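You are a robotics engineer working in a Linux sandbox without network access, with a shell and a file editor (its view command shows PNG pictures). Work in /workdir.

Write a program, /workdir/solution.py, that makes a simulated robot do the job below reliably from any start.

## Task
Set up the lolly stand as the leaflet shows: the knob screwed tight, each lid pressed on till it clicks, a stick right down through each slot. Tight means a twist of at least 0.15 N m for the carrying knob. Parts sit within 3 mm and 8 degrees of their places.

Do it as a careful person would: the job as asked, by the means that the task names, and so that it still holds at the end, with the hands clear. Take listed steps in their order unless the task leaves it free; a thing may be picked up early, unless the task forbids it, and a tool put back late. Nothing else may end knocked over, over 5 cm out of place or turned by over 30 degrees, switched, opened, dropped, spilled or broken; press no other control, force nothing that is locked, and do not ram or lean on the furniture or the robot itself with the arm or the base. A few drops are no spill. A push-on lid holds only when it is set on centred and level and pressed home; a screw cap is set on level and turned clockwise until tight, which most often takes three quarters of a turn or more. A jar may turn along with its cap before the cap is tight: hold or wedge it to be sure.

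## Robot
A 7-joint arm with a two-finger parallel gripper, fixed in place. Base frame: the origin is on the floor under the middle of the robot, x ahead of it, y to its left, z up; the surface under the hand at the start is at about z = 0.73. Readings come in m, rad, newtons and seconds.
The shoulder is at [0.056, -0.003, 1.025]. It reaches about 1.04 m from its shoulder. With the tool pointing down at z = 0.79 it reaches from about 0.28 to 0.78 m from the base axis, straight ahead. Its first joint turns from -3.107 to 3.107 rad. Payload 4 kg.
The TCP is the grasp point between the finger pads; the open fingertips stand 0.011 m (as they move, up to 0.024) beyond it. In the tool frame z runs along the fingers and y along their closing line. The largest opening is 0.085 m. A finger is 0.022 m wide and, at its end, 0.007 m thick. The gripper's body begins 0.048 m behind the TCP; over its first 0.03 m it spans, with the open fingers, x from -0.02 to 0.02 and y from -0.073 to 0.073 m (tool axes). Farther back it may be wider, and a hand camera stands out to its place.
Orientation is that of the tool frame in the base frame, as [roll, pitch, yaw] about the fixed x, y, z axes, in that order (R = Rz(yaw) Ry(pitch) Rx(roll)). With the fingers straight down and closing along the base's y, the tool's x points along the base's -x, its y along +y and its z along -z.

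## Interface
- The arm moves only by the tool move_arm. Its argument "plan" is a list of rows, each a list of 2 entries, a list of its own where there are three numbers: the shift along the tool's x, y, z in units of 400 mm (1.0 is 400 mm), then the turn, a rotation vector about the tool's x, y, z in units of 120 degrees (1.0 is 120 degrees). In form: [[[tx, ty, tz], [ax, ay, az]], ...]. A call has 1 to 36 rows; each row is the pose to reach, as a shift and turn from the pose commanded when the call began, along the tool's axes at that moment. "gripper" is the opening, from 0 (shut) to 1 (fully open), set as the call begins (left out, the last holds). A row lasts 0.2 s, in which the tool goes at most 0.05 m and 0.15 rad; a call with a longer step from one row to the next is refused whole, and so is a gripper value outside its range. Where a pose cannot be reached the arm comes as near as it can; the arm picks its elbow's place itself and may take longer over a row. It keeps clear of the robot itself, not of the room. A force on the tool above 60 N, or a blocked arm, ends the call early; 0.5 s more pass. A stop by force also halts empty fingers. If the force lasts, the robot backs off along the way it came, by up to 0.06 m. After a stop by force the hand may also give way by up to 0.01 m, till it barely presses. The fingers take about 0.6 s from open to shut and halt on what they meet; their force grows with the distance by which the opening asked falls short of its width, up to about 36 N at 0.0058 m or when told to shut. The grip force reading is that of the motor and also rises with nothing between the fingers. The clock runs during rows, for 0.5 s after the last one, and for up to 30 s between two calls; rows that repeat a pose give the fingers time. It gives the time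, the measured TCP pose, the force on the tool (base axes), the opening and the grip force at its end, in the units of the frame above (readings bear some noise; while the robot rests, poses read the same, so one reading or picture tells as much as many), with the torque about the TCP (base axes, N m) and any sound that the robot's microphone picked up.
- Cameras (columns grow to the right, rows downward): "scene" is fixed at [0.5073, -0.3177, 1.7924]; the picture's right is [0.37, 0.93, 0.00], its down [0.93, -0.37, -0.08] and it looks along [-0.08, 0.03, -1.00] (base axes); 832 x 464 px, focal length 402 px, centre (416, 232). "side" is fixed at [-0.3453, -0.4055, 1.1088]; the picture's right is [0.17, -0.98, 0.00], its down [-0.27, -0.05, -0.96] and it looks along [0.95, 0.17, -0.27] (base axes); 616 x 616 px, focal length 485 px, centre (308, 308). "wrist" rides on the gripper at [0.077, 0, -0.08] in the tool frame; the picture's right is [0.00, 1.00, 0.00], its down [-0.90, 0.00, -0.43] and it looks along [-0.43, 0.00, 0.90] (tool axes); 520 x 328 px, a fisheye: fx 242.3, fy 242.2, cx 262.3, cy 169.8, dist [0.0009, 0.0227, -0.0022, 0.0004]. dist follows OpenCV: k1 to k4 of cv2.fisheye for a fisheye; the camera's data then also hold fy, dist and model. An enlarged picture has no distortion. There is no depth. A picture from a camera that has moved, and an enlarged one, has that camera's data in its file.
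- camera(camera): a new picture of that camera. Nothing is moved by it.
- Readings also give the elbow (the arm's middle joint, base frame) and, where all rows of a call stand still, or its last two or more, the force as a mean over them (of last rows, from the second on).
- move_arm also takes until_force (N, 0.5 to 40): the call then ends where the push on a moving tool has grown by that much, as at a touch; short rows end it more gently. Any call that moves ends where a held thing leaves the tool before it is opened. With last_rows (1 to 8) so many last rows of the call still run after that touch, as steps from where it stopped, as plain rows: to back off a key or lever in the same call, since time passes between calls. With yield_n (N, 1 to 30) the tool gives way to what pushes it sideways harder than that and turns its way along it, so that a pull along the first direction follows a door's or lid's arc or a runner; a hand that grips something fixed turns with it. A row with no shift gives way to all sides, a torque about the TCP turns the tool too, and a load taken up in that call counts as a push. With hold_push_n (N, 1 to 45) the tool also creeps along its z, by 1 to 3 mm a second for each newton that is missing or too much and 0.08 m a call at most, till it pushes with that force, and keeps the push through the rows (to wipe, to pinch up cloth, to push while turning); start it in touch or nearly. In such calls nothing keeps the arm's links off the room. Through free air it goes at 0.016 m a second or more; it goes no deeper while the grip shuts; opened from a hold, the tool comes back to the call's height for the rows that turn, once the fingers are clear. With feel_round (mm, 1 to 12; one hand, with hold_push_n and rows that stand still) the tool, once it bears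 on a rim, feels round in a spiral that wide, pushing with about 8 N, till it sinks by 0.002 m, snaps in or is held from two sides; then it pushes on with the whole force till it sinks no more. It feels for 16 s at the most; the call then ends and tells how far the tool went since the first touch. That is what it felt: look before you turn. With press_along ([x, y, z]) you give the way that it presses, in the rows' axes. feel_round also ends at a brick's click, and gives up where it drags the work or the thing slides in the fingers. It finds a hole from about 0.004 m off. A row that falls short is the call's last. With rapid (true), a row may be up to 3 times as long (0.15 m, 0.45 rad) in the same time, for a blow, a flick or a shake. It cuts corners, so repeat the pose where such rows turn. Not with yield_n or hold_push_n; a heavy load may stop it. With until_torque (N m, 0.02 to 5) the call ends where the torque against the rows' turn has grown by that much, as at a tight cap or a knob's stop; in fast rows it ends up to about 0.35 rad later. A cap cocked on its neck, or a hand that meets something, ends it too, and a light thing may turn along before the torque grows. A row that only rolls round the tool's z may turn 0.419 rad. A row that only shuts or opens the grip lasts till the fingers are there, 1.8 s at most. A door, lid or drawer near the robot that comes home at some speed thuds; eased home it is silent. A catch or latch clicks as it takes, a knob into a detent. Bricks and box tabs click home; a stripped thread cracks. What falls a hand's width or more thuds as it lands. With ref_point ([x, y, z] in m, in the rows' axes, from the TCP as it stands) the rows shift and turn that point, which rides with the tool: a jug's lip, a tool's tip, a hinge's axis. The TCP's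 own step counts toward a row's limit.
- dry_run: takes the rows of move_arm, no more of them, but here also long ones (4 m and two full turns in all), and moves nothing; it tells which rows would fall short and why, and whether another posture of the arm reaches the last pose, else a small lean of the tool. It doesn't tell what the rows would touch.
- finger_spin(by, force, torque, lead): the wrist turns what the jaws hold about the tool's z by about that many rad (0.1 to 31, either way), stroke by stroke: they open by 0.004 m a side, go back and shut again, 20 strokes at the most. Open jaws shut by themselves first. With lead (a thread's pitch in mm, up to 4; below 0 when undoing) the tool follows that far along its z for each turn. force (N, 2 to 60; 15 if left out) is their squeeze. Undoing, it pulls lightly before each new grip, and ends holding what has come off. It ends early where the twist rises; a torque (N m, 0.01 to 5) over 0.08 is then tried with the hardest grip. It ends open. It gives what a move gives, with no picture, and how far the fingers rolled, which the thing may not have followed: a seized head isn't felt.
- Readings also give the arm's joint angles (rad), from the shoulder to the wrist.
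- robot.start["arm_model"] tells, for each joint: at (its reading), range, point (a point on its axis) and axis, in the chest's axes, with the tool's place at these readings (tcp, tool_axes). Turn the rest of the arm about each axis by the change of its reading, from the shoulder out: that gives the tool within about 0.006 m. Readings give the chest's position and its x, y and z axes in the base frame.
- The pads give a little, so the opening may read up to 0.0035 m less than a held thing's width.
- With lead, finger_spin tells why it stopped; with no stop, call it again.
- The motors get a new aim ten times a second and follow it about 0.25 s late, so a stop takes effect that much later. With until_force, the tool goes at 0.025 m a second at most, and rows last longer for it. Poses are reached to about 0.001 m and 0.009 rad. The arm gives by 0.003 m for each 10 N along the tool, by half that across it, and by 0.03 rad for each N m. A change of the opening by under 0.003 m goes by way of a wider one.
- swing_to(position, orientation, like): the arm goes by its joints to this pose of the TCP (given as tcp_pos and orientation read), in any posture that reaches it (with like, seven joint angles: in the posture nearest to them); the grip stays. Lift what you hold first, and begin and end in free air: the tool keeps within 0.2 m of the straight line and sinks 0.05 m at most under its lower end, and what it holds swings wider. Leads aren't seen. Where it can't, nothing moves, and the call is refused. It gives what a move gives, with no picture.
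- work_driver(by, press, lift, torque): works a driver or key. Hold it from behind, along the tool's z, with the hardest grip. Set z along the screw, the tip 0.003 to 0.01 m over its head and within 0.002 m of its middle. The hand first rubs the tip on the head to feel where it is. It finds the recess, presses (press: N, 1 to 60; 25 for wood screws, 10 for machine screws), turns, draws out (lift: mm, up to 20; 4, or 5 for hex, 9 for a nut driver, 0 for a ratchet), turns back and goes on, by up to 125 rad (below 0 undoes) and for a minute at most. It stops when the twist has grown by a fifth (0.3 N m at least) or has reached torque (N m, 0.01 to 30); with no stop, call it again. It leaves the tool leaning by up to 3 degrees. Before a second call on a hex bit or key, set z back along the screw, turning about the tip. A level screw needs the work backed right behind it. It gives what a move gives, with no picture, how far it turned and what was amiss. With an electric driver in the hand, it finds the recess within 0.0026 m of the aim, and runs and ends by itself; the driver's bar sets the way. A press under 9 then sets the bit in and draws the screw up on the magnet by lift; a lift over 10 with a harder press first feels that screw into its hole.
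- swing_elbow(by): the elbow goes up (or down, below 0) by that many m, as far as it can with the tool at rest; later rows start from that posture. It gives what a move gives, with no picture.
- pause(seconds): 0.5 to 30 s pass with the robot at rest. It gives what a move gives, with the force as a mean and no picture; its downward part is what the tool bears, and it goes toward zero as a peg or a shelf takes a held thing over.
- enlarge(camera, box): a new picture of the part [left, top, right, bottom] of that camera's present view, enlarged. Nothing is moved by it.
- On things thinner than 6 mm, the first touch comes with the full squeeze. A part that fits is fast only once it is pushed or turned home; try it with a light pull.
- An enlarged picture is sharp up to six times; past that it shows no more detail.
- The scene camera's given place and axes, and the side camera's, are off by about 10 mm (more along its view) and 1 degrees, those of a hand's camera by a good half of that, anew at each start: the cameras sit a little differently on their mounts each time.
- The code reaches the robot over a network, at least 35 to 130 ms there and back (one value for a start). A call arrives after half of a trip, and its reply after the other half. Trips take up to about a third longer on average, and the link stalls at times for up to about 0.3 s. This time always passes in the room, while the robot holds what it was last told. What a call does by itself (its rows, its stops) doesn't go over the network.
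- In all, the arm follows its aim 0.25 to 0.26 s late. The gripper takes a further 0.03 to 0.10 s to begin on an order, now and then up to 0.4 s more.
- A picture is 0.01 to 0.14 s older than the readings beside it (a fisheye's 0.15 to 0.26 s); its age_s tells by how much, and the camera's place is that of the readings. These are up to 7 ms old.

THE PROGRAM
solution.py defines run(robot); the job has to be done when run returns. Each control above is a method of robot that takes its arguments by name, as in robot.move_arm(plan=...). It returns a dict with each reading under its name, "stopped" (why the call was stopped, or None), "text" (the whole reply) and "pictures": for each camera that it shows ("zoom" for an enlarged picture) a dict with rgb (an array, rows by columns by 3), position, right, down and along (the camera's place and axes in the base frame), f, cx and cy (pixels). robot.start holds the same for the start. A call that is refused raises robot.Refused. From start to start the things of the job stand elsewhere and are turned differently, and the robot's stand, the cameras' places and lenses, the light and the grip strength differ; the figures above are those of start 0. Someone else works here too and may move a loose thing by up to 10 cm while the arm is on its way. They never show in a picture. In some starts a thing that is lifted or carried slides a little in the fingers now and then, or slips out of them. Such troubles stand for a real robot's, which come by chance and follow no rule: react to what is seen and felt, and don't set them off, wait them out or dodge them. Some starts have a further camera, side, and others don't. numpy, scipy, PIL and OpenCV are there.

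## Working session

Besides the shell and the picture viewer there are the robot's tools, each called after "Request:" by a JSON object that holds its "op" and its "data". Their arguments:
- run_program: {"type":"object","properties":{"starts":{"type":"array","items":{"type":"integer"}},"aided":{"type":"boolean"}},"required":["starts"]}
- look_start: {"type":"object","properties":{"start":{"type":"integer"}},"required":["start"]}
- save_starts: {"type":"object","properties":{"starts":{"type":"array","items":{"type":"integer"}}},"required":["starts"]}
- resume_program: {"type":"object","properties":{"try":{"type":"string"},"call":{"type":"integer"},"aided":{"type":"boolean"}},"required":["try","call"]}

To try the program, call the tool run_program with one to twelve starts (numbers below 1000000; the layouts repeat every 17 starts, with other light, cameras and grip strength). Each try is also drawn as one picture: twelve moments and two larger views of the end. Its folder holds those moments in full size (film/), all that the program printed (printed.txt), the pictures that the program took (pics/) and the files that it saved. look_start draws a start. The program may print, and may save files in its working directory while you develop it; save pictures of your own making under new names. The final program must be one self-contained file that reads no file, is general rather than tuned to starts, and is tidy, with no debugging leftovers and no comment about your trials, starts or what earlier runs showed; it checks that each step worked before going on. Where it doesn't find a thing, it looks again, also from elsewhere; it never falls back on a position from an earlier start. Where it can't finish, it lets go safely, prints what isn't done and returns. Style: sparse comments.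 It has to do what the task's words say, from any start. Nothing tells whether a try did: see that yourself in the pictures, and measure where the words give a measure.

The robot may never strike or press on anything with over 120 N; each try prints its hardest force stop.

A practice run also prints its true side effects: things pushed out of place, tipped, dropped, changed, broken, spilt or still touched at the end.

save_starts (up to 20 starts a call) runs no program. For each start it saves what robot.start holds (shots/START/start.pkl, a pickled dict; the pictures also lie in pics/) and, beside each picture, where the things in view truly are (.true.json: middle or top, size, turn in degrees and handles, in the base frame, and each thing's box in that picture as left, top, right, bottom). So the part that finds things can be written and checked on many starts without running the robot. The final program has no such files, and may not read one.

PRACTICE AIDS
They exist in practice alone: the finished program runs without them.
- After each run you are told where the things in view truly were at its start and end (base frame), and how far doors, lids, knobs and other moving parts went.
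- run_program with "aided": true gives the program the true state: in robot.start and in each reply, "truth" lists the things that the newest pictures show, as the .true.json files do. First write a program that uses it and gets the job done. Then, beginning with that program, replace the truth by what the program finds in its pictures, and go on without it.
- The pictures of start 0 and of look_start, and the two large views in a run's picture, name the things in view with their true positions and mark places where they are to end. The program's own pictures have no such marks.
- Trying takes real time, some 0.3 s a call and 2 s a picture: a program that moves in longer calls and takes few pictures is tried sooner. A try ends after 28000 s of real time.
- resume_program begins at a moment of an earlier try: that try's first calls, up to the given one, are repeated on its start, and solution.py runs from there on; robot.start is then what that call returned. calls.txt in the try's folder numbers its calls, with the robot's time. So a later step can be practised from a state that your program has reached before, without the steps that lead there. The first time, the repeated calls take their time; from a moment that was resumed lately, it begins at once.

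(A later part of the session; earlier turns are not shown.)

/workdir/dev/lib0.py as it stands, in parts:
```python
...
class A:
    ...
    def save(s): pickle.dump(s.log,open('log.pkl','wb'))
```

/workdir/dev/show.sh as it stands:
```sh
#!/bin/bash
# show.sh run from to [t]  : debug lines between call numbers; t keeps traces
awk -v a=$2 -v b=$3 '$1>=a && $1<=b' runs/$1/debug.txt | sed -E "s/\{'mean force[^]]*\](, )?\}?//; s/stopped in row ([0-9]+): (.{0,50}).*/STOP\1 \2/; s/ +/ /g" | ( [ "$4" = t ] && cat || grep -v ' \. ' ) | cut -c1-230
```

```bash
cd /workdir && for r in 017_start35 017_start37 017_start40 017_start42; do echo == $r; grep -nE "TEST DROP|DROPPED|SETBACK|fallen|cost inf" runs/$r/debug.txt | cut -c1-220 | head -40; done
```

```text
== 017_start35
310:186  527.8 TEST DROP lid 0.0255
314:190  532.8 DROPPED [0.5596 0.318  0.73  ] []
315:190  532.8 SETBACK the lid is not where it was
333:205  561.7 TEST DROP lid 0.0106
337:209  566.7 DROPPED [0.5608 0.2882 0.73  ] []
338:209  566.7 SETBACK the lid is not where it was
357:225  594.0 TEST DROP lid 0.0182
361:229  599.2 DROPPED [0.552  0.3215 0.73  ] []
362:229  599.2 SETBACK the lid is not where it was
371:238  616.2 SETBACK the lid is not where it was
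490:315  759.5 SETBACK the lid is not where it was
527:341  801.6 grip lid [0.5817 0.0242 0.73  ] tilt 0 heading 0.0 cost inf
528:341  801.6 grip lid [0.5817 0.0242 0.73  ] tilt 0 heading 0.0 cost inf
== 017_start37
305:181  502.8 TEST DROP lid 0.0109
309:185  507.7 DROPPED [0.487  0.4437 0.7299] []
310:185  507.7 SETBACK the lid is not where it was
328:200  535.2 TEST DROP lid 0.0374
332:204  540.2 DROPPED [0.574  0.4362 0.7299] []
333:204  540.2 SETBACK the lid is not where it was
351:219  567.8 TEST DROP lid 0.01
355:223  572.7 DROPPED [0.5781 0.4004 0.7299] []
356:223  572.7 SETBACK the lid is not where it was
421:267  651.1 SETBACK the lid is not where it was
532:345  784.3 SETBACK the lid cannot be set in as it is held
570:369  823.7 TEST DROP stick 0.0321
574:373  829.0 DROPPED [ 0.722  -0.2223  0.7379] [([0.634, -0.095, 0.731], 90)]
575:373  829.0 SETBACK the stick has slipped out
586:381  839.9 SETBACK the stick is not where it was
591:388  848.0 fallen stick 0.5355 [0.13580246913580246] [ 0.705  -0.3588  0.7309]
593:390  850.6 fallen stick 0.5257 [0.10849056603773585] [ 0.6988 -0.3577  0.7309]
595:392  853.2 fallen stick 0.5047 [0.14150943396226415] [ 0.7035 -0.3589  0.7309]
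597:394  858.2 fallen stick 0.5965 [0.9615384615384616] [ 0.7055 -0.1847  0.7309]
598:394  858.2 grip stick [ 0.7049 -0.2417  0.7309] tilt 0.37 heading 3.1313 cost inf
599:394  858.2 grip stick [ 0.7049 -0.2417  0.7309] tilt 0.37 heading 3.1313 cost inf
== 017_start40
305:181  505.4 TEST DROP lid 0.0317
309:185  510.6 DROPPED [0.5696 0.6213 0.7303] []
310:185  510.6 SETBACK the lid is not where it was
349:213  563.3 SETBACK the lid is not where it was
364:227  593.5 SETBACK the lid is not where it was
379:241  622.9 SETBACK the lid is not where it was
395:256  655.5 SETBACK the lid is not where it was
410:270  684.6 SETBACK the lid is not where it was
426:285  717.7 SETBACK the lid is not where it was
441:299  746.8 SETBACK the lid is not where it was
457:314  778.5 SETBACK the lid is not between the fingers
462:317  786.9 SETBACK the lid is not where it was
477:331  814.3 SETBACK the lid is not where it was
492:345  844.2 SETBACK the lid is not where it was
508:360  877.5 SETBACK the lid is not where it was
523:374  907.5 SETBACK the lid is not where it was
539:389  940.0 SETBACK the lid is not where it was
554:403  969.7 SETBACK the lid is not where it was
570:418 1001.8 SETBACK the lid is not where it was
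585:432 1030.5 SETBACK the lid is not where it was
600:446 1061.2 SETBACK the lid is not between the fingers
605:449 1069.8 SETBACK the lid is not where it was
622:464 1100.1 SETBACK the lid is not where it was
637:478 1130.8 SETBACK the lid is not where it was
== 017_start42
302:179  499.1 TEST DROP lid 0.0086
306:183  504.0 DROPPED [0.5436 0.4208 0.7308] []
307:183  504.0 SETBACK the lid is not where it was
325:198  526.9 TEST DROP lid 0.0119
329:202  531.8 DROPPED [0.449  0.4351 0.7309] []
330:202  531.8 SETBACK the lid is not where it was
348:217  557.0 TEST DROP lid 0.0118
352:221  561.8 DROPPED [0.5421 0.4109 0.7309] []
353:221  561.8 SETBACK the lid is not where it was
366:233  587.0 SETBACK the lid is not where it was
380:246  608.8 SETBACK the lid is not where it was
392:261  634.5 SETBACK the lid is not where it was
472:318  736.2 SETBACK the fingers met something on their way to the lid
478:322  743.1 SETBACK the fingers met something on their way to the lid
484:326  750.7 SETBACK the fingers met something on their way to the lid
566:377  835.6 grip lid [1.0269 0.2362 0.7308] tilt 0 heading -0.0 cost inf
567:377  835.6 grip lid [1.0269 0.2362 0.7308] tilt 0 heading -0.0 cost inf
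```

```bash
cd /workdir && dev/show.sh 017_start35 180 345 | head -120; ls runs/017_start35/pics | tail -60 | tr '\n' ' '
```

```text
180 516.8 located lid share 0.95 shift [-0.1 -0.6 0. ] turn [ 0. 0. 49.5]
180 516.8 grip lid [0.5597 0.318 0.73 ] tilt 0 heading -0.1838 cost 0.6918
182 522.8 located lid share 0.96 shift [-0. -0.1 0. ] turn [0. 0. 0.2]
185 525.9 located lid share 0.94 shift [-0. 0.1 0. ] turn [ 0. 0. -0.3]
186 527.8 gripped 0.044
186 527.8 seat costs [ inf 0.3422 inf 0.2464 inf inf]
186 527.8 TEST DROP lid 0.0255
190 532.8 DROPPED [0.5596 0.318 0.73 ] []
190 532.8 SETBACK the lid is not where it was
197 541.1 lid [0.5609 0.2887 0.73 ] 0.91
197 541.1 grip lid [0.5609 0.2887 0.73 ] tilt 0 heading -1.0472 cost 0.4656
199 550.6 located lid share 0.95 shift [ 0.2 -0.4 -0. ] turn [ 0. 0. 48.3]
199 550.6 grip lid [0.5611 0.2883 0.73 ] tilt 0 heading -0.2036 cost 0.4072
201 556.6 located lid share 0.96 shift [-0.2 -0. 0. ] turn [ 0. 0. -0.2]
204 559.8 located lid share 0.95 shift [-0. 0. 0.] turn [0. 0. 0.1]
205 561.7 gripped 0.044
205 561.7 seat costs [ inf 0.337 inf 0.2479 inf inf]
205 561.7 TEST DROP lid 0.0106
209 566.7 DROPPED [0.5608 0.2882 0.73 ] []
209 566.7 SETBACK the lid is not where it was
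216 575.0 lid [0.5522 0.3223 0.73 ] 0.88
216 575.0 grip lid [0.5522 0.3223 0.73 ] tilt 0 heading -1.0472 cost 0.593
219 584.8 located lid share 0.95 shift [ 0. -0.8 0. ] turn [ 0. 0. 46.5]
219 584.8 grip lid [0.5522 0.3215 0.73 ] tilt 0 heading -1.2823 cost 0.7891
221 588.9 located lid share 0.94 shift [0.1 0.1 0. ] turn [ 0. 0. -0.1]
224 592.1 located lid share 0.96 shift [-0.3 -0.1 0. ] turn [0. 0. 0.3]
225 594.0 gripped 0.044
225 594.0 seat costs [ inf inf inf inf 0.4212 0.5038]
225 594.0 TEST DROP lid 0.0182
229 599.2 DROPPED [0.552 0.3215 0.73 ] []
229 599.2 SETBACK the lid is not where it was
236 609.4 lid [0.5677 0.261 0.73 ] 0.45
236 609.4 grip lid [0.5677 0.261 0.73 ] tilt 0 heading 1.0472 cost 0.5328
238 616.2 located lid share 0.33 shift [-2.6 -3.3 0. ] turn [ 0. 0. -60.2]
238 616.2 SETBACK the lid is not where it was
245 624.6 lid [0.5679 0.2613 0.73 ] 0.39
245 624.6 lid [0.5263 0.1465 0.73 ] 0.79
245 624.6 grip lid [0.5263 0.1465 0.73 ] tilt 0 heading -1.0472 cost 0.6539
247 633.5 located lid share 0.95 shift [-0.1 -0.2 0. ] turn [ 0. 0. 84.7]
247 633.5 grip lid [0.5262 0.1463 0.73 ] tilt 0 heading -0.6152 cost 1.5943
249 638.1 located lid share 0.98 shift [ 0.1 -0. 0. ] turn [0. 0. 0.2]
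252 641.3 located lid share 0.94 shift [0.2 0.1 0. ] turn [ 0. 0. -0.6]
253 643.2 gripped 0.0441
253 643.2 seat costs [ inf inf inf inf 0.3851 0.5265]
256 650.0 in hand lid [0.97 0.97 0.95 0.25] shift [-0.4 -0.2 -0. ] turn [-0.5 -0. -0. ]
256 650.0 stand share 0.82 shift [-0.6 0.9 -0. ] turn [-0. 0. -0.5]
256 650.0 host mould share 0.78 shift [-0.1 0.2 -0. ] turn [-0. -0. 0.]
256 650.0 vs truth mould [-1. 0.2 0. ] yaw tilt 0.0 0
259 656.5 touch True [ 0.729 -0.2211 -0.0027]
262 659.2 seated lid share 0.93 shift [-0.1 -0. -0.1] turn [-0. -0. 0.]
262 659.2 askew 0.1528
262 659.2 grip lid [0.3277 0.1199 0.73 ] tilt 0 heading -0.0 cost 0.526
264 666.4 located lid share 0.93 shift [ 1.8 -0.2 0. ] turn [ -0. -0. -38.9]
264 666.4 grip lid [0.3296 0.1197 0.73 ] tilt 0 heading 1.4162 cost 0.4916
266 672.9 located lid share 0.93 shift [-0.2 -0.4 -0. ] turn [ 0. -0. 0.2]
269 676.1 located lid share 0.95 shift [-0.2 0.2 -0. ] turn [-0. 0. 0.3]
270 678.0 gripped 0.0439
270 678.0 seat costs [ inf 0.5797 inf 0.25 inf]
273 683.9 in hand lid [0.9 0.92 0.92 0.22] shift [-0.1 0.5 -0.3] turn [ 0.4 0.7 -0. ]
273 683.9 stand share 0.83 shift [-0. -0. -0.] turn [-0. -0. -0.3]
273 683.9 host mould share 0.84 shift [ 0.2 -0.5 -0. ] turn [ 0. 0. -0.]
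273 683.9 vs truth mould [-1. 0.6 0. ] yaw tilt 0.0 0
276 690.5 touch True [ 1.0678 0.0994 -0.2088]
279 693.4 seated lid share 0.95 shift [ 0.6 0.3 -0. ] turn [ 0. 0. -0.]
279 693.4 askew 0.1287
279 693.4 grip lid [0.4552 0.0219 0.73 ] tilt 0 heading -0.0 cost 0.428
281 698.5 located lid share 0.95 shift [0.4 0.1 0. ] turn [ -0. 0. -88.1]
281 698.5 grip lid [0.4556 0.0219 0.73 ] tilt 0 heading 1.6035 cost 0.7344
283 704.9 located lid share 0.93 shift [-0.2 -0.5 -0. ] turn [ 0. -0. 1.7]
286 708.1 located lid share 0.94 shift [0.1 0.1 0. ] turn [ 0. -0. -0.2]
287 709.9 gripped 0.0441
287 709.9 seat costs [2.9466 inf 0.2923 inf]
290 715.0 in hand lid [0.97 1. 0.97 0.21] shift [-0.4 0.2 -0.1] turn [-0.3 0.4 -0. ]
290 715.0 stand share 0.66 shift [-0.6 0.3 0. ] turn [0. 0. 0.3]
290 715.0 host mould share 0.66 shift [0.4 0.2 0. ] turn [ 0. 0. -0.]
290 715.0 vs truth mould [-0.8 -0.1 0. ] yaw tilt 0.0 0
292 720.3 touch True [ 0.814 -0.4479 -0.034 ]
295 723.3 seated lid share 0.98 shift [0. 0. 0.3] turn [-0. 0. -0.]
295 723.3 askew 0.2955
295 723.3 grip lid [0.4734 0.2743 0.73 ] tilt -0.3 heading -0.0 cost 1.4208
297 728.2 located lid share 1.00 shift [-0.1 -0.9 0. ] turn [ -0. 0. -87.3]
297 728.2 vs truth lid [-0.7 0.4 0. ] yaw 0.7 tilt 0.0 0
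297 728.2 grip lid [0.4733 0.2734 0.73 ] tilt -0.15 heading -0.4764 cost 1.2465
299 732.3 located lid share 0.95 shift [0.4 0.5 0. ] turn [-0. 0. 0.5]
299 732.3 vs truth lid [-0.3 0.9 0. ] yaw 1.2 tilt 0.0 0
302 735.5 located lid share 0.92 shift [-0.2 -0.1 0. ] turn [ 0. 0. -1.6]
302 735.5 vs truth lid [-0.4 0.9 0. ] yaw -0.3 tilt 0.0 0
303 737.3 gripped 0.044
303 737.3 seat costs [1.5741 1.0794 3.413 ]
306 742.6 in hand lid [0.98 0.98 0.94 0.22] shift [0.4 0. 0.1] turn [ 0.6 0. -0. ]
306 742.6 vs truth lid [-0.4 0. -0.1] yaw -0.2 tilt 0.2 0
306 742.6 stand share 0.67 shift [0.8 0.9 0. ] turn [ 0. -0. 0.3]
306 742.6 host mould share 0.88 shift [-0.1 0.1 -0. ] turn [ 0. 0. -0.]
306 742.6 vs truth mould [0.2 0.4 0. ] yaw tilt 0.0 0
310 750.3 touch True [ 0.327 -0.7076 0.0127]
313 753.1 seated lid share 0.96 shift [ 0.3 -0.2 0.2] turn [ 0. 0. -0.]
313 753.1 askew -0.6354
313 753.1 vs truth lid [0.5 0.2 0. ] yaw 0.1 tilt 0.0 0
313 753.1 grip lid [0.5476 0.2103 0.73 ] tilt -0.3 heading -0.0 cost 1.4008
315 759.5 located lid share 0.00 shift [0. 0. 0.] turn [-0. 0. 67.]
315 759.5 SETBACK the lid is not where it was
322 768.3 lid [0.568 0.2619 0.73 ] 0.33
322 768.3 lid [ 0.7012 -0.0889 0.73 ] 0.35
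322 768.3 lid [0.5817 0.0242 0.73 ] 0.56
322 768.3 lid [ 0.7144 -0.0325 0.73 ] 0.41
322 768.3 grip lid [0.4762 0.1645 0.73 ] tilt -0.3 heading 0.0 cost 1.3977
324 773.6 located lid share 0.94 shift [-0.4 -0.4 0. ] turn [ 0. 0. 86.3]
324 773.6 grip lid [0.4758 0.164 0.73 ] tilt -0.3 heading 1.5064 cost 1.4445
326 779.6 located lid share 0.95 shift [ 0.2 -0.6 0. ] turn [-0. 0. -0.1]
329 782.9 located lid share 0.92 shift [0.2 0.1 0. ] turn [-0. -0. 0.4]
330 784.8 gripped 0.0437
330 784.8 seat costs [1.3395 1.0101]
333 789.8 in hand lid [0.94 0.9 0.12 0.16] shift [-0.2 0.2 0.2] turn [-0.2 0.3 -0. ]
333 789.8 stand share 0.68 shift [-0.7 -1. 0. ] turn [0. 0. 0.1]
333 789.8 host mould share 0.84 shift [-0.1 0. -0. ] turn [ 0. 0. -0.]
333 789.8 vs truth mould [-1.9 -0.5 0. ] yaw tilt 0.0 0
338 798.9 touch True [ 0.8928 0.3869 -0.0774]
341 801.6 seated lid share 0.98 shift [ 0.2 0.6 -0.1] turn [-0. 0. -0.]
341 801.6 askew -0.3599
341 801.6 grip lid [0.5817 0.0242 0.73 ] tilt 0 heading 0.0 cost inf
275_wrist.json 275_wrist.png 278_zoom.json 278_zoom.png 280_zoom.json 280_zoom.png 283_zoom.json 283_zoom.png 287_zoom.json 287_zoom.png 293_zoom.json 293_zoom.png 295_zoom.json 295_zoom.png 298_zoom.json 298_zoom.png 301_zoom.json 301_zoom.png 305_zoom.json 305_zoom.png 311_zoom.json 311_zoom.png 313_zoom.json 313_zoom.png 315_zoom.json 315_zoom.png 318_zoom.json 318_zoom.png 323_zoom.json 323_zoom.png 328_zoom.json 328_zoom.png 330_zoom.json 330_zoom.png 332_zoom.json 332_zoom.png 335_zoom.json 335_zoom.png 339_zoom.json 339_zoom.png 347_zoom.json 347_zoom.png 349_zoom.json 349_zoom.png 352_wrist.json 352_wrist.png 354_wrist.json 354_wrist.png 356_wrist.json 356_wrist.png 358_zoom.json 358_zoom.png 360_zoom.json 360_zoom.png 363_zoom.json 363_zoom.png 368_zoom.json 368_zoom.png 376_zoom.json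 376_zoom.png 
```

View /workdir/runs/017_start35/film.png

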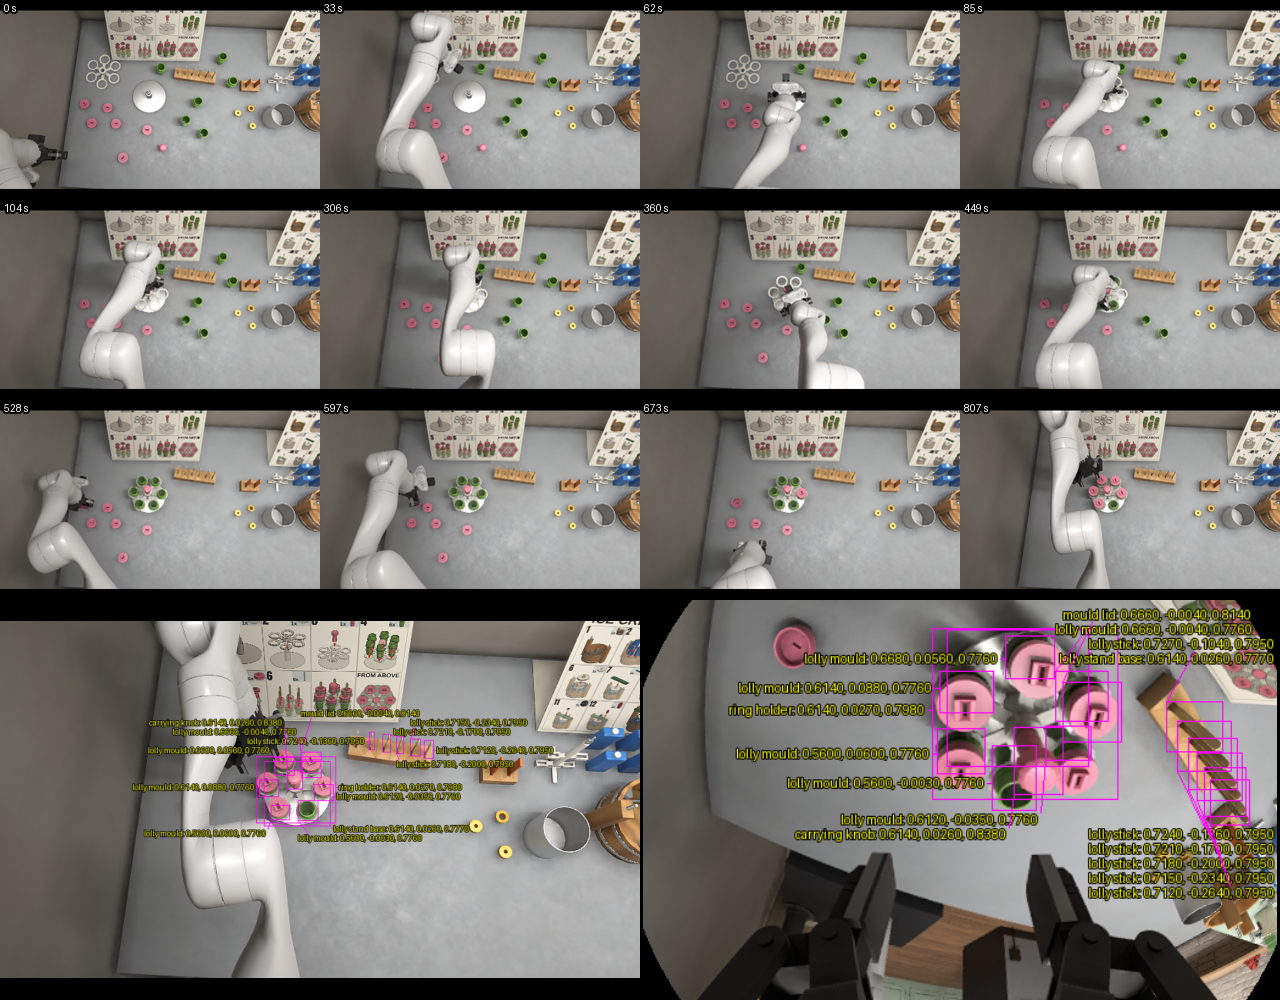

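```bash
cd /workdir && dev/show.sh 017_start40 180 245 | head -50; echo; dev/show.sh 017_start42 221 380 | grep -vE "vs truth|host|seated|askew|touch|stand share|in hand|gripped|seat costs" | head -90; echo;  dev/show.sh 017_start37 335 395
```

```text
180 503.5 located lid share 0.91 shift [-0.2 -0.3 0. ] turn [-0. -0. 0.1]
181 505.4 gripped 0.0439
181 505.4 seat costs [0.8196 0.8787 inf 0.887 4.5189 inf]
181 505.4 TEST DROP lid 0.0317
185 510.6 DROPPED [0.5696 0.6213 0.7303] []
185 510.6 SETBACK the lid is not where it was
198 526.2 lid [0.5347 0.5569 0.7303] 0.37
198 526.2 lid [0.5346 0.5571 0.7303] 0.41
198 526.2 lid [0.5346 0.557 0.7303] 0.41
198 526.2 lid [0.5346 0.557 0.7303] 0.4
200 530.3 lid [0.5361 0.5605 0.7303] 0.4
200 530.3 lid [0.5344 0.5578 0.7303] 0.38
200 530.3 lid [0.5351 0.559 0.7303] 0.4
200 530.3 lid [0.5348 0.5578 0.7303] 0.34
202 534.9 lid [0.5337 0.5573 0.7303] 0.44
202 534.9 lid [0.5337 0.5573 0.7303] 0.43
202 534.9 lid [0.5347 0.5586 0.7303] 0.35
202 534.9 lid [0.5337 0.5573 0.7303] 0.44
204 539.1 lid [0.5357 0.5607 0.7303] 0.41
204 539.1 lid [0.5347 0.5596 0.7303] 0.37
204 539.1 lid [0.5355 0.5601 0.7303] 0.4
204 539.1 lid [0.5358 0.5602 0.7303] 0.44
206 543.1 lid [0.5325 0.5587 0.7303] 0.45
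206 543.1 lid [0.5342 0.563 0.7303] 0.47
206 543.1 grip lid [0.5673 0.5455 0.7303] tilt 0.38 heading -0.2618 cost 1.809
208 551.3 located lid share 0.76 shift [ 0.7 -1.2 0. ] turn [ 0. -0. -89.8]
208 551.3 grip lid [0.568 0.5443 0.7303] tilt -0.45 heading 2.7528 cost 1.8991
210 560.1 located lid share 0.59 shift [ 0.3 -1.6 0. ] turn [ 0. -0. -1.1]
213 563.3 located lid share 0.31 shift [ 4.5 -6.3 -0. ] turn [-0. 0. 31.6]
213 563.3 SETBACK the lid is not where it was
220 574.4 lid [0.5677 0.5444 0.7303] 0.74
220 574.4 grip lid [0.5677 0.5444 0.7303] tilt 0.38 heading -0.2618 cost 1.8012
222 581.1 located lid share 0.70 shift [ 0.3 -0.1 0. ] turn [ -0. 0. -89.7]
222 581.1 grip lid [0.5681 0.5442 0.7303] tilt -0.45 heading 2.7547 cost 1.8964
224 590.3 located lid share 0.61 shift [ 0.3 -1.6 0. ] turn [ 0. -0. 0.4]
227 593.5 located lid share 0.38 shift [ 9.5 -6.3 0. ] turn [ 0. 0. -19.6]
227 593.5 SETBACK the lid is not where it was
234 604.2 lid [0.5675 0.5445 0.7303] 0.72
234 604.2 grip lid [0.5675 0.5445 0.7303] tilt 0.38 heading -0.2618 cost 1.8013
236 610.6 located lid share 0.72 shift [ 0.6 -0.7 0. ] turn [ 0. 0. -89.7]
236 610.6 grip lid [0.5682 0.5438 0.7303] tilt -0.45 heading 2.7549 cost 1.8945
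238 619.8 located lid share 0.59 shift [ 0.2 -1.1 0. ] turn [ 0. -0. 1.]
241 622.9 located lid share 0.37 shift [ 8.9 -4.8 0. ] turn [ 0. 0. -20.1]
241 622.9 SETBACK the lid is not where it was

221 561.8 DROPPED [0.5421 0.4109 0.7309] []
221 561.8 SETBACK the lid is not where it was
228 569.4 lid [0.5373 0.3655 0.7308] 0.48
228 569.4 grip lid [0.5373 0.3655 0.7308] tilt 0 heading 2.0944 cost 0.5473
231 578.5 located lid share 0.45 shift [ 1.9 -2.1 -0. ] turn [ 0. -0. -14.9]
231 578.5 grip lid [0.5392 0.3634 0.7308] tilt 0 heading -0.3913 cost 1.2563
233 587.0 located lid share 0.30 shift [-6.5 4.4 0. ] turn [-0. -0. 60.1]
233 587.0 SETBACK the lid is not where it was
240 596.5 lid [0.5371 0.3664 0.7309] 0.38
242 598.4 lid [0.5365 0.3662 0.7309] 0.41
244 600.7 lid [0.5368 0.3664 0.7309] 0.42
244 600.7 lid [0.5813 0.0562 0.7308] 0.48
244 600.7 grip lid [0.5813 0.0562 0.7308] tilt -0.15 heading -1.0472 cost 1.1238
246 608.8 located lid share 0.06 shift [-6.3 -4. 0. ] turn [ 0. 0. 34.9]
246 608.8 SETBACK the lid is not where it was
259 626.4 lid [0.5345 0.3744 0.7309] 0.59
259 626.4 grip lid [0.5345 0.3744 0.7309] tilt 0 heading 2.0944 cost 0.4515
261 634.5 located lid share 0.14 shift [ 7.6 -8.4 0. ] turn [ 0. -0. 76.]
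261 634.5 SETBACK the lid is not where it was
268 644.3 lid [0.5372 0.366 0.7309] 0.42
270 646.6 lid [0.5367 0.3659 0.7309] 0.41
272 649.0 lid [0.5371 0.3659 0.7309] 0.44
272 649.0 lid [0.5779 0.0555 0.7308] 0.36
274 652.3 lid [0.5368 0.3656 0.7309] 0.44
276 655.8 lid [0.5374 0.3663 0.7309] 0.31
276 655.8 lid [0.5374 0.3662 0.7309] 0.3
276 655.8 lid [0.5375 0.3664 0.7309] 0.31
276 655.8 lid [1.0269 0.2362 0.7308] 0.8
276 655.8 grip lid [0.4923 0.3061 0.7308] tilt 0 heading 0.0 cost 0.3958
278 663.0 located lid share 0.95 shift [ 0.6 -0.8 0. ] turn [ 0. 0. 88.4]
278 663.0 grip lid [0.4929 0.3053 0.7309] tilt 0 heading 1.5425 cost 0.4249
280 669.7 located lid share 0.90 shift [0.3 0.9 0. ] turn [-0. -0. 0.]
283 672.7 located lid share 0.90 shift [0. 0. 0.] turn [0. 0. 0.2]
295 690.6 grip lid [0.4371 0.4219 0.7308] tilt 0 heading -0.0 cost 0.4728
297 697.5 located lid share 0.94 shift [-0.4 -0.7 0. ] turn [ 0. 0. 69.1]
297 697.5 grip lid [0.4367 0.4212 0.7309] tilt 0 heading 1.2062 cost 0.5098
299 703.5 located lid share 0.96 shift [0.3 0.4 0. ] turn [-0. -0. 0.]
302 706.5 located lid share 0.92 shift [0.1 0.1 0. ] turn [ 0. -0. 0.1]
313 722.6 grip lid [0.5689 0.3368 0.7308] tilt 0 heading 1.9635 cost 0.8807
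315 728.8 located lid share 0.80 shift [ 1.4 -1.6 0. ] turn [ -0. -0. -70.5]
315 728.8 grip lid [0.5703 0.3351 0.7308] tilt 0 heading 0.8647 cost 0.7818
317 733.9 located lid share 0.94 shift [ 0.5 -0.7 0. ] turn [ 0. -0. -0.1]
318 736.2 SETBACK the fingers met something on their way to the lid
319 737.6 grip lid [0.5708 0.3345 0.7308] tilt 0 heading 0.8633 cost 0.7817
321 740.7 located lid share 0.92 shift [ 1.6 -2.1 0. ] turn [-0. -0. 1.5]
322 743.1 SETBACK the fingers met something on their way to the lid
323 744.5 grip lid [0.5724 0.3324 0.7309] tilt 0 heading 0.8896 cost 0.7825
325 748.4 located lid share 0.94 shift [ 1.7 -1.2 0. ] turn [ 0. -0. -0.1]
326 750.7 SETBACK the fingers met something on their way to the lid
327 752.0 grip lid [0.5741 0.3312 0.7309] tilt 0 heading 0.8882 cost 0.7825
329 755.9 located lid share 0.90 shift [ 2.7 -2. 0. ] turn [-0. -0. -0.6]
333 760.1 located lid share 0.95 shift [-0. 0.1 0. ] turn [-0. 0. 0.3]
343 775.3 grip lid [0.335 0.3567 0.7308] tilt 0 heading 1.0472 cost 1.0982
345 781.5 located lid share 0.88 shift [ 1.1 -0.3 0. ] turn [-0. 0. 86.9]
345 781.5 grip lid [0.3361 0.3564 0.7309] tilt -0.3 heading 0.4699 cost 1.0622
347 786.1 located lid share 0.94 shift [-0.5 -0.2 0. ] turn [-0. 0. -0.2]
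350 789.2 located lid share 0.88 shift [0.3 0. 0. ] turn [-0. 0. -0.1]
361 806.4 grip lid [0.4139 0.3021 0.7308] tilt 0 heading 1.0472 cost 1.2844
363 813.2 located lid share 0.94 shift [0.9 0. 0. ] turn [-0. -0. 2.9]
367 817.5 located lid share 0.99 shift [0.3 0.2 0. ] turn [-0. 0. 0.2]
377 835.6 grip lid [1.0269 0.2362 0.7308] tilt 0 heading -0.0 cost inf
377 835.6 grip lid [1.0269 0.2362 0.7308] tilt 0 heading -0.0 cost inf
378 839.2 cpu 114.2755

335 763.4 located lid share 0.94 shift [-0.1 -0.2 0. ] turn [-0. -0. -0.1]
336 765.3 gripped 0.0441
336 765.3 seat costs [1.2779]
339 770.6 in hand lid [0.95 0.95 0.95 0.95] shift [-0.4 -0.6 0.7] turn [-0.6 -0. -0. ]
339 770.6 stand share 0.63 shift [-0. -1.8 -0. ] turn [ 0. 0. -0.6]
339 770.6 host mould share 0.81 shift [-0. -0.1 -0. ] turn [-0. 0. 0.]
339 770.6 vs truth mould [-0.1 -0.3 -0.1] yaw tilt 0.0 0
339 770.6 seat costs [inf]
342 777.3 in hand lid [0.95 0.98 0.97 0.97] shift [-0.6 -0.3 0.8] turn [-0.2 0. 0. ]
345 784.3 SETBACK the lid cannot be set in as it is held
346 785.7 grip lid [0.4244 0.3075 0.7299] tilt -0.3 heading 1.0321 cost 1.5034
348 789.4 located lid share 0.98 shift [ 0.1 -0.2 0. ] turn [-0. 0. -0.9]
351 792.5 located lid share 0.96 shift [-0.1 0.4 0. ] turn [-0. 0. 0.1]
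352 794.5 gripped 0.0441
352 794.5 seat costs [1.0929]
355 801.9 in hand lid [0.95 0.95 0.19 0.22] shift [ 0.4 0.1 -0.1] turn [0.6 0. 0. ]
355 801.9 stand share 0.69 shift [0.6 1.9 0. ] turn [-0. 0. 0.5]
355 801.9 host mould share 0.90 shift [-0. -0.1 0. ] turn [ 0. 0. -0.]
355 801.9 vs truth mould [ 0.5 1.5 -0.1] yaw tilt 0.0 0
360 811.3 touch True [-0.5232 -1.3792 0.1814]
363 814.0 seated lid share 0.99 shift [ 0.5 -0.9 0.5] turn [ 0. 0. -0.]
363 814.0 askew -0.3138
363 814.0 grip stick [ 0.7229 -0.2225 0.7379] tilt 0.12 heading -0.0132 cost 0.9514
365 818.5 located stick share 0.24 shift [-0.9 0.5 0. ] turn [ 0. -0. -0.6]
365 818.5 vs truth stick [-1. -1. -0.1] yaw -0.4 tilt 0.0 1
368 821.8 located stick share 0.28 shift [ 0. -0.3 -0. ] turn [ 0. -0. -0.1]
368 821.8 vs truth stick [-1. -1.3 -0.1] yaw -0.4 tilt 0.0 1
369 823.7 gripped 0.0018
369 823.7 seat costs [0.2246 0.2321 0.2285 0.3765 0.2991 0.3987]
369 823.7 TEST DROP stick 0.0321
373 829.0 DROPPED [ 0.722 -0.2223 0.7379] [([0.634, -0.095, 0.731], 90)]
373 829.0 SETBACK the stick has slipped out
374 830.5 grip stick [ 0.722 -0.2223 0.7379] tilt 0.12 heading -0.0248 cost 0.9412
376 833.2 located stick share 0.35 shift [1.1 0.4 0. ] turn [-0. 0. 0.8]
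379 836.3 located stick share 0.39 shift [-0.2 -0. -0. ] turn [-0. 0. -0.]
380 838.3 gripped 0.0
381 839.9 SETBACK the stick is not where it was
388 848.0 fallen stick 0.5355 [0.13580246913580246] [ 0.705 -0.3588 0.7309]
390 850.6 fallen stick 0.5257 [0.10849056603773585] [ 0.6988 -0.3577 0.7309]
392 853.2 fallen stick 0.5047 [0.14150943396226415] [ 0.7035 -0.3589 0.7309]
394 858.2 fallen stick 0.5965 [0.9615384615384616] [ 0.7055 -0.1847 0.7309]
394 858.2 grip stick [ 0.7049 -0.2417 0.7309] tilt 0.37 heading 3.1313 cost inf
394 858.2 grip stick [ 0.7049 -0.2417 0.7309] tilt 0.37 heading 3.1313 cost inf
395 860.6 cpu 93.242
```

```bash
cd /workdir && ls runs/017_start40/film; python - <<'E'
from PIL import Image
ims=[Image.open(f'runs/017_start{s}/film.png').crop((0,600,1280,1000)) for s in (37,40,42)]
m=Image.new('RGB',(1280,1200))
for i,x in enumerate(ims): m.paste(x,(0,400*i))
m.save('/tmp/m.png')
E
```

```text
00_0s.png
01_35s.png
02_67s.png
03_85s.png
04_237s.png
05_336s.png
06_417s.png
07_511s.png
08_632s.png
09_744s.png
10_926s.png
11_1134s.png
```

View /tmp/m.png

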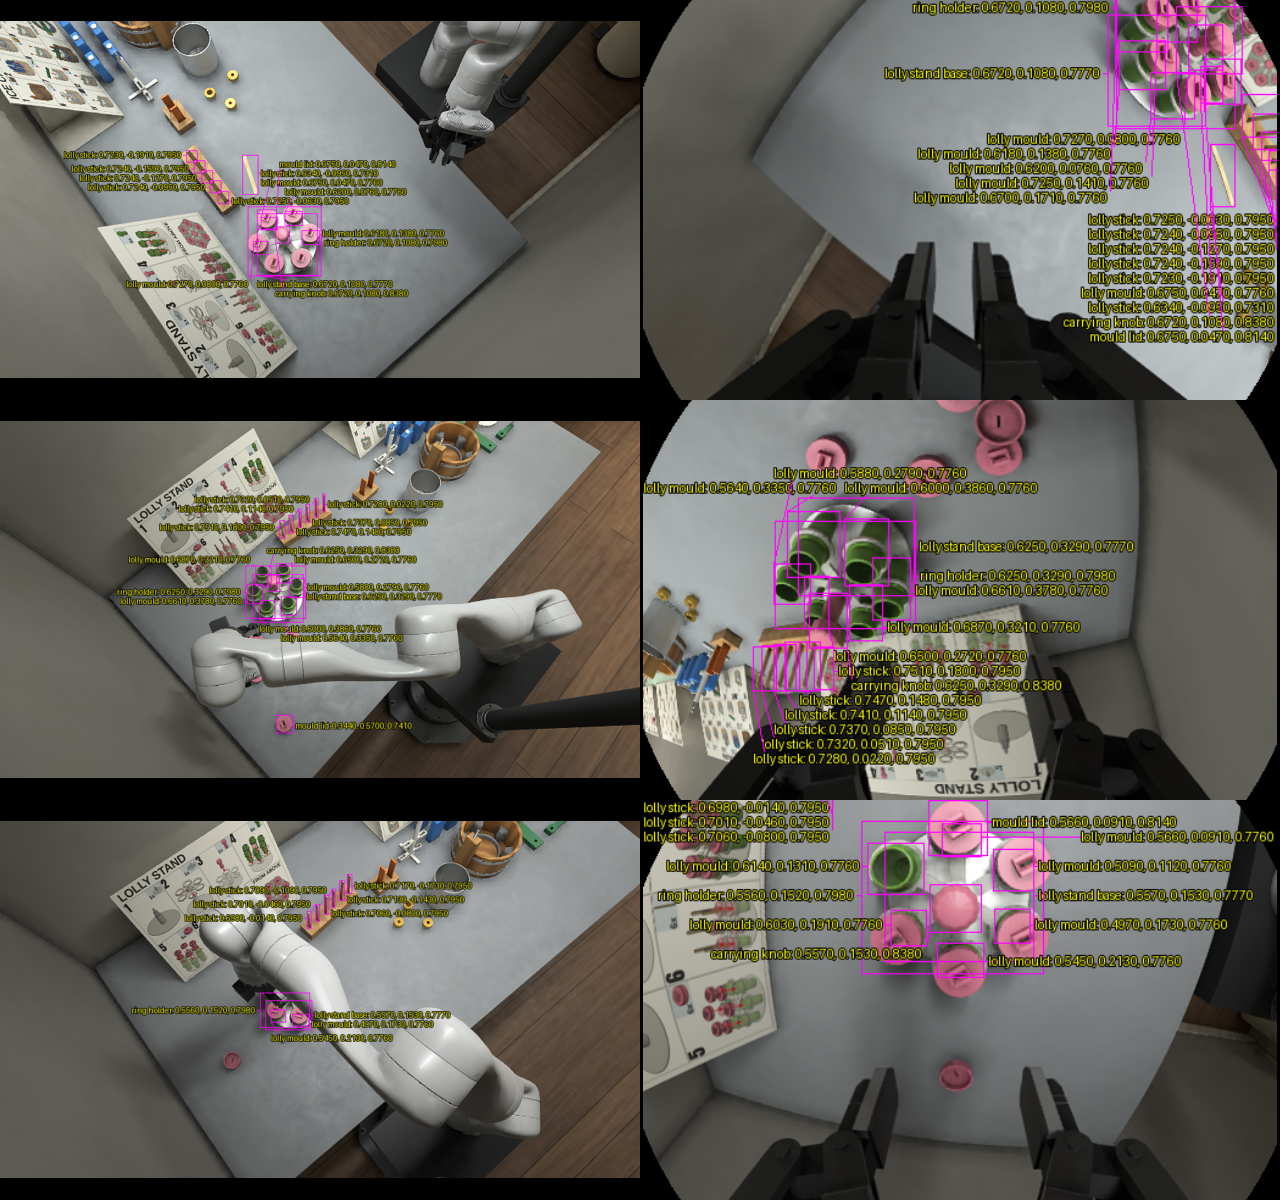

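```bash
cd /workdir && cat dev/mock.py dev/mock2.py dev/off.py; grep -E "leaflet" runs/017_start42/debug.txt runs/017_start35/debug.txt
```

```text
exec(open('/workdir/dev/off.py').read())
S=pickle.load(open('dev/scenes.pkl','rb')); rng=np.random.default_rng(int(sys.argv[1])); LOG=[]
def log(*a): LOG.append(a)
def trace(*a): pass
def snap(*a): pass
def compare(*a): pass
def change(*a): return ''
class Rb:
    class Refused(Exception): pass
    def __init__(s,n):
        s.start=pickle.load(open(f'shots/{n}/start.pkl','rb')); s.pose=frame(attitude(0,0),(.45,.1,1.05)); s.w=.085; s.rows=0; s.calls=0; s.pics=0; s.start.update(s.rep())
    def rep(s,stopped=None):
        a=getattr(s,'job',None); j7=a.arm.winding(s.pose) if a else 0
        return {'tcp_pos':s.pose[:3,3],'orientation':Rotation.from_matrix(s.pose[:3,:3]).as_euler('xyz'),'width':s.w,'joint angles':[0,0,0,0,0,1,j7],'stopped':stopped,'elbow':a.arm.elbow(s.pose)+a.arm.shoulder if a else 0,'heard':'snap','moment':[0,0,0],'ft_force':[0,0,0]}
    def move_arm(s,plan,gripper=None,until_force=None,**k):
        assert 1<=len(plan)<=36; P=[s.pose]+[s.pose@twist(np.r_[np.array(a)*.4,np.array(b)*np.radians(120)]) for a,b in plan]
        for a,b in zip(P,P[1:]): assert not apart(a,b,.05,.15),(norm(a[:3,3]-b[:3,3]),norm(rotvec(a[:3,:3].T@b[:3,:3])))
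        s.pose=P[-1]; s.rows+=len(plan); s.calls+=1; s.top=max(getattr(s,'top',0),max(p[2,3] for p in P[1:]))
        if gripper is not None: s.w=max(gripper*.085,HANDLING[s.kind].width)
        if until_force==4:
            if len(plan)>2 and norm(P[-1][:3,3]-P[0][:3,3])>.012 and s.job.hold and s.job.hold.part.origin[2]>0 and getattr(s,'low',0): s.pose=raised(s.pose,.008); s.low=0; return s.rep('asked')
            s.low=1
        return s.rep()
class V: pass
def look(self,error,*balls):
    v=V(); v.tool=self.pose; self.robot.pics+=1; return v
Arm.look=look; fit=lambda *a,**k:.8; Scene.find_holder=lambda *a:None; Job.screw_tight=lambda s:None; 
def search(s,k): raise Unfinished('none left')
Job.search=search
def test_drop(*a): pass
def fit_yaw(v,t,*a):
    if t.kind=='lid' and t in sc.things and not hasattr(t,'seen'): t.seen=1; t.pose=t.pose@upright((0,0,0),rng.uniform(-1.57,1.57))
for n in map(int,sys.argv[2:]) if sys.argv[2:] else S:
    d=S[n]; rb=Rb(n); job=rb.job=Job(rb); sc=job.scene; sc.table,sc.walls,sc.leaflet,sc.clutter=d['table'],d['walls'],d['leaflet'],d['clutter']; job.centre=d['C']
    sc.things=[Thing(k,p) for k,p in d['things']]; job.places=np.array([t.origin for t in sc.things]); job.stand,(job.rack,)=job.loose('base'),job.loose('rack')
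    sc.things+=[Thing('stick',job.rack.pose@upright(slot+.008*UP)) for slot in SLOTS]
    t0=time.time(); out=''; STEPS['stick']=6
    for kind in STEPS:
        rb.kind=kind; LOG.clear(); rb.top=0
        try: job.assemble(kind)
        except ValueError: print(out,kind,[l for l in LOG if l[0]=='SETBACK'],[t.kind for t in sc.things],[t.kind for t in job.stand]); raise SystemExit
        except Unfinished as e: out+=f'[{e}]'; job.hold=None; STEPS['stick']=len(job.fitted('lid'))
        g={tuple(l[2]):l for l in LOG if l[0]=='grip'}
        out+=f' {kind}({rb.top:.2f}):'+' '.join(f'{l[4]}/{l[8]:.1f}' for l in g.values())+''.join(f'<{l[1]}>' for l in LOG if l[0]=='SETBACK')
    print(n,f'{time.time()-t0:.0f}s',rb.rows,rb.calls,rb.pics,out,flush=True)
src=open('/workdir/dev/mock.py').read(); exec(src[:src.index("for n in map(int")])
kind=sys.argv[2]
for n in S:
  d=S[n]
  for rep in range(int(sys.argv[3])):
    rb=Rb(n); job=rb.job=Job(rb); sc=job.scene; sc.table,sc.walls,sc.leaflet,sc.clutter=d['table'],d['walls'],d['leaflet'],d['clutter']; job.centre=d['C']
    sc.things=[Thing(k,p) for k,p in d['things']]; job.places=np.array([t.origin for t in sc.things]); job.stand,(job.rack,)=job.loose('base'),job.loose('rack'); sc.things+=job.slots()
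    done=int(rng.integers(0,STEPS[kind]))
    for k in STEPS:
        seats=job.seats(k); seats=[seats[i] for i in rng.permutation(len(seats))]
        for t,seat in list(zip(job.loose(k),seats))[:done if k==kind else 6]: t.pose=seat.pose; job.stand.append(t)
        if k==kind: break
    if not job.loose(kind) or not vacant(seats,job.fitted(kind)): continue
    part=job.loose(kind)[rng.integers(len(job.loose(kind)))]; src_=part.origin.copy()
    while 1:
        part.pose=upright([*(src_[:2]+rng.normal(0,.05,2)),sc.table],rng.uniform(-3.14,3.14))@LYING[kind]; c=sc.columns(part); c=c[c[:,2]<sc.table+.13]; mine=part.columns()
        if (cdist(mine[:,:2],c[:,:2])-c[:,3]-mine[:,3:]).min()>0 and sc.wall_gap(part.outline())>.02: break
    dist=norm((part.origin-job.arm.shoulder)[:2]); top=np.degrees(wrap(bearing(part.pose[:3,2])-job.outward(part.origin))); gap=(cdist(mine[:,:2],c[:,:2])-c[:,3]-mine[:,3:]).min()
    rb.kind=kind; LOG.clear(); t0=time.time(); out=''; HW=HANDLING[kind].width
    orig=Rb.move_arm
    def mv(plan,gripper=None,**k):
        r=orig(rb,plan,gripper,**k)
        if gripper==0: rb.w=r['width']=handling_of(part).width
        return r
    rb.move_arm=mv
    try:
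        for k in range(5):
            job.advance(kind,vacant(seats,job.fitted(kind)))
            if not part.fallen and kind!='stick' or part in job.stand: out+=' OK'; break
        else: out+=' LOOP'
    except (Unfinished,Setback) as e: out+=f' [{e}]'
    print(kind,n,f'd {dist:.2f} top {top:.0f} gap {gap:.3f} {time.time()-t0:.0f}s',' '.join(f'{l[4]:.2f}/{l[8]:.1f}' for l in LOG if l[0]=='grip'),out,flush=True)
import sys,glob,json,pickle,time,re,numpy as np
np.set_printoptions(precision=4,suppress=True,linewidth=200)
from PIL import Image
VERB=[True]
def log(*a):
    if VERB[0]: print(*a)
for f in sorted(glob.glob('/workdir/src/[a-y]_*.py')): exec(compile(open(f).read(),f,'exec'))
def truth(s):
    return json.load(open(f'/workdir/shots/{s%17}/pics/000_scene.true.json'))['things']
def load(f):
    p=json.load(open(f[:-4]+'.json')); p['rgb']=np.array(Image.open(f).convert('RGB')); return p
def overlay(view,things,others=None,scale=1):
    im=cv2.resize(view.raw,None,fx=scale,fy=scale,interpolation=cv2.INTER_CUBIC)
    for t in things:
        e=Edges(view,t,things if others is None else others,.0015)
        for p,ok in zip(view.project(e.points),e.agreeing()):
            cv2.circle(im,tuple((((p+.5)*scale-.5)*16).astype(int)),16,(0,0,255) if ok else (255,0,0),-1,cv2.LINE_AA,4)
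    return im
def sheet(ims,cols,out='/workdir/pics/a.png'):
    H=max(i.shape[0] for i in ims); W=max(i.shape[1] for i in ims)
    ims=[np.pad(i,((0,H-i.shape[0]),(0,W-i.shape[1]),(0,0))) for i in ims]
    while len(ims)%cols: ims.append(ims[0]*0)
    Image.fromarray(np.vstack([np.hstack(ims[j:j+cols]) for j in range(0,len(ims),cols)])).save(out)
class Run:
    def __init__(s,d):
        s.d=d=(glob.glob(f'/workdir/runs/{d}') or glob.glob(f'/workdir/runs/{d}*'))[0]; s.snaps=pickle.load(open(d+'/snaps.pkl','rb'))
        s.files=sorted([f for f in glob.glob(d+'/pics/*.png') if not f.split('/')[-1].startswith('000') and 'scene' not in f and 'side' not in f],key=lambda f:int(f.split('/')[-1].split('_')[0]))
    def index(s,n): return [k for k,x in enumerate(s.snaps) if x['n']==n][0]
    def at(s,n):
        k=s.index(n); x=s.snaps[k]; sc=Scene(); sc.error[:]=x['error']; sc.table=x['table']; sc.things=[Thing(a,b.copy()) for a,b in x['things']]
        sc.walls,sc.clutter,sc.leaflet=x['walls'],x['clutter'],x['leaflet']; sc.stand=[sc.things[i] for i in x['stand']]; sc.held=None if x['held'] is None else sc.things[x['held']]; sc.truth=x['truth']
        return sc,View(load(s.files[k]),sc.error,x['width'])
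    def views(s,error,a=0,b=None): return [View(load(f),error,x['width']) for f,x in list(zip(s.files,s.snaps))[a:b]]
runs/017_start42/debug.txt: 13   23.3 leaflet 0.6436 [0.8011 0.1376 0.7308] 0.023
runs/017_start35/debug.txt: 14   32.5 leaflet 0.6096 [0.7969 0.0111 0.73  ] 0.0431
```

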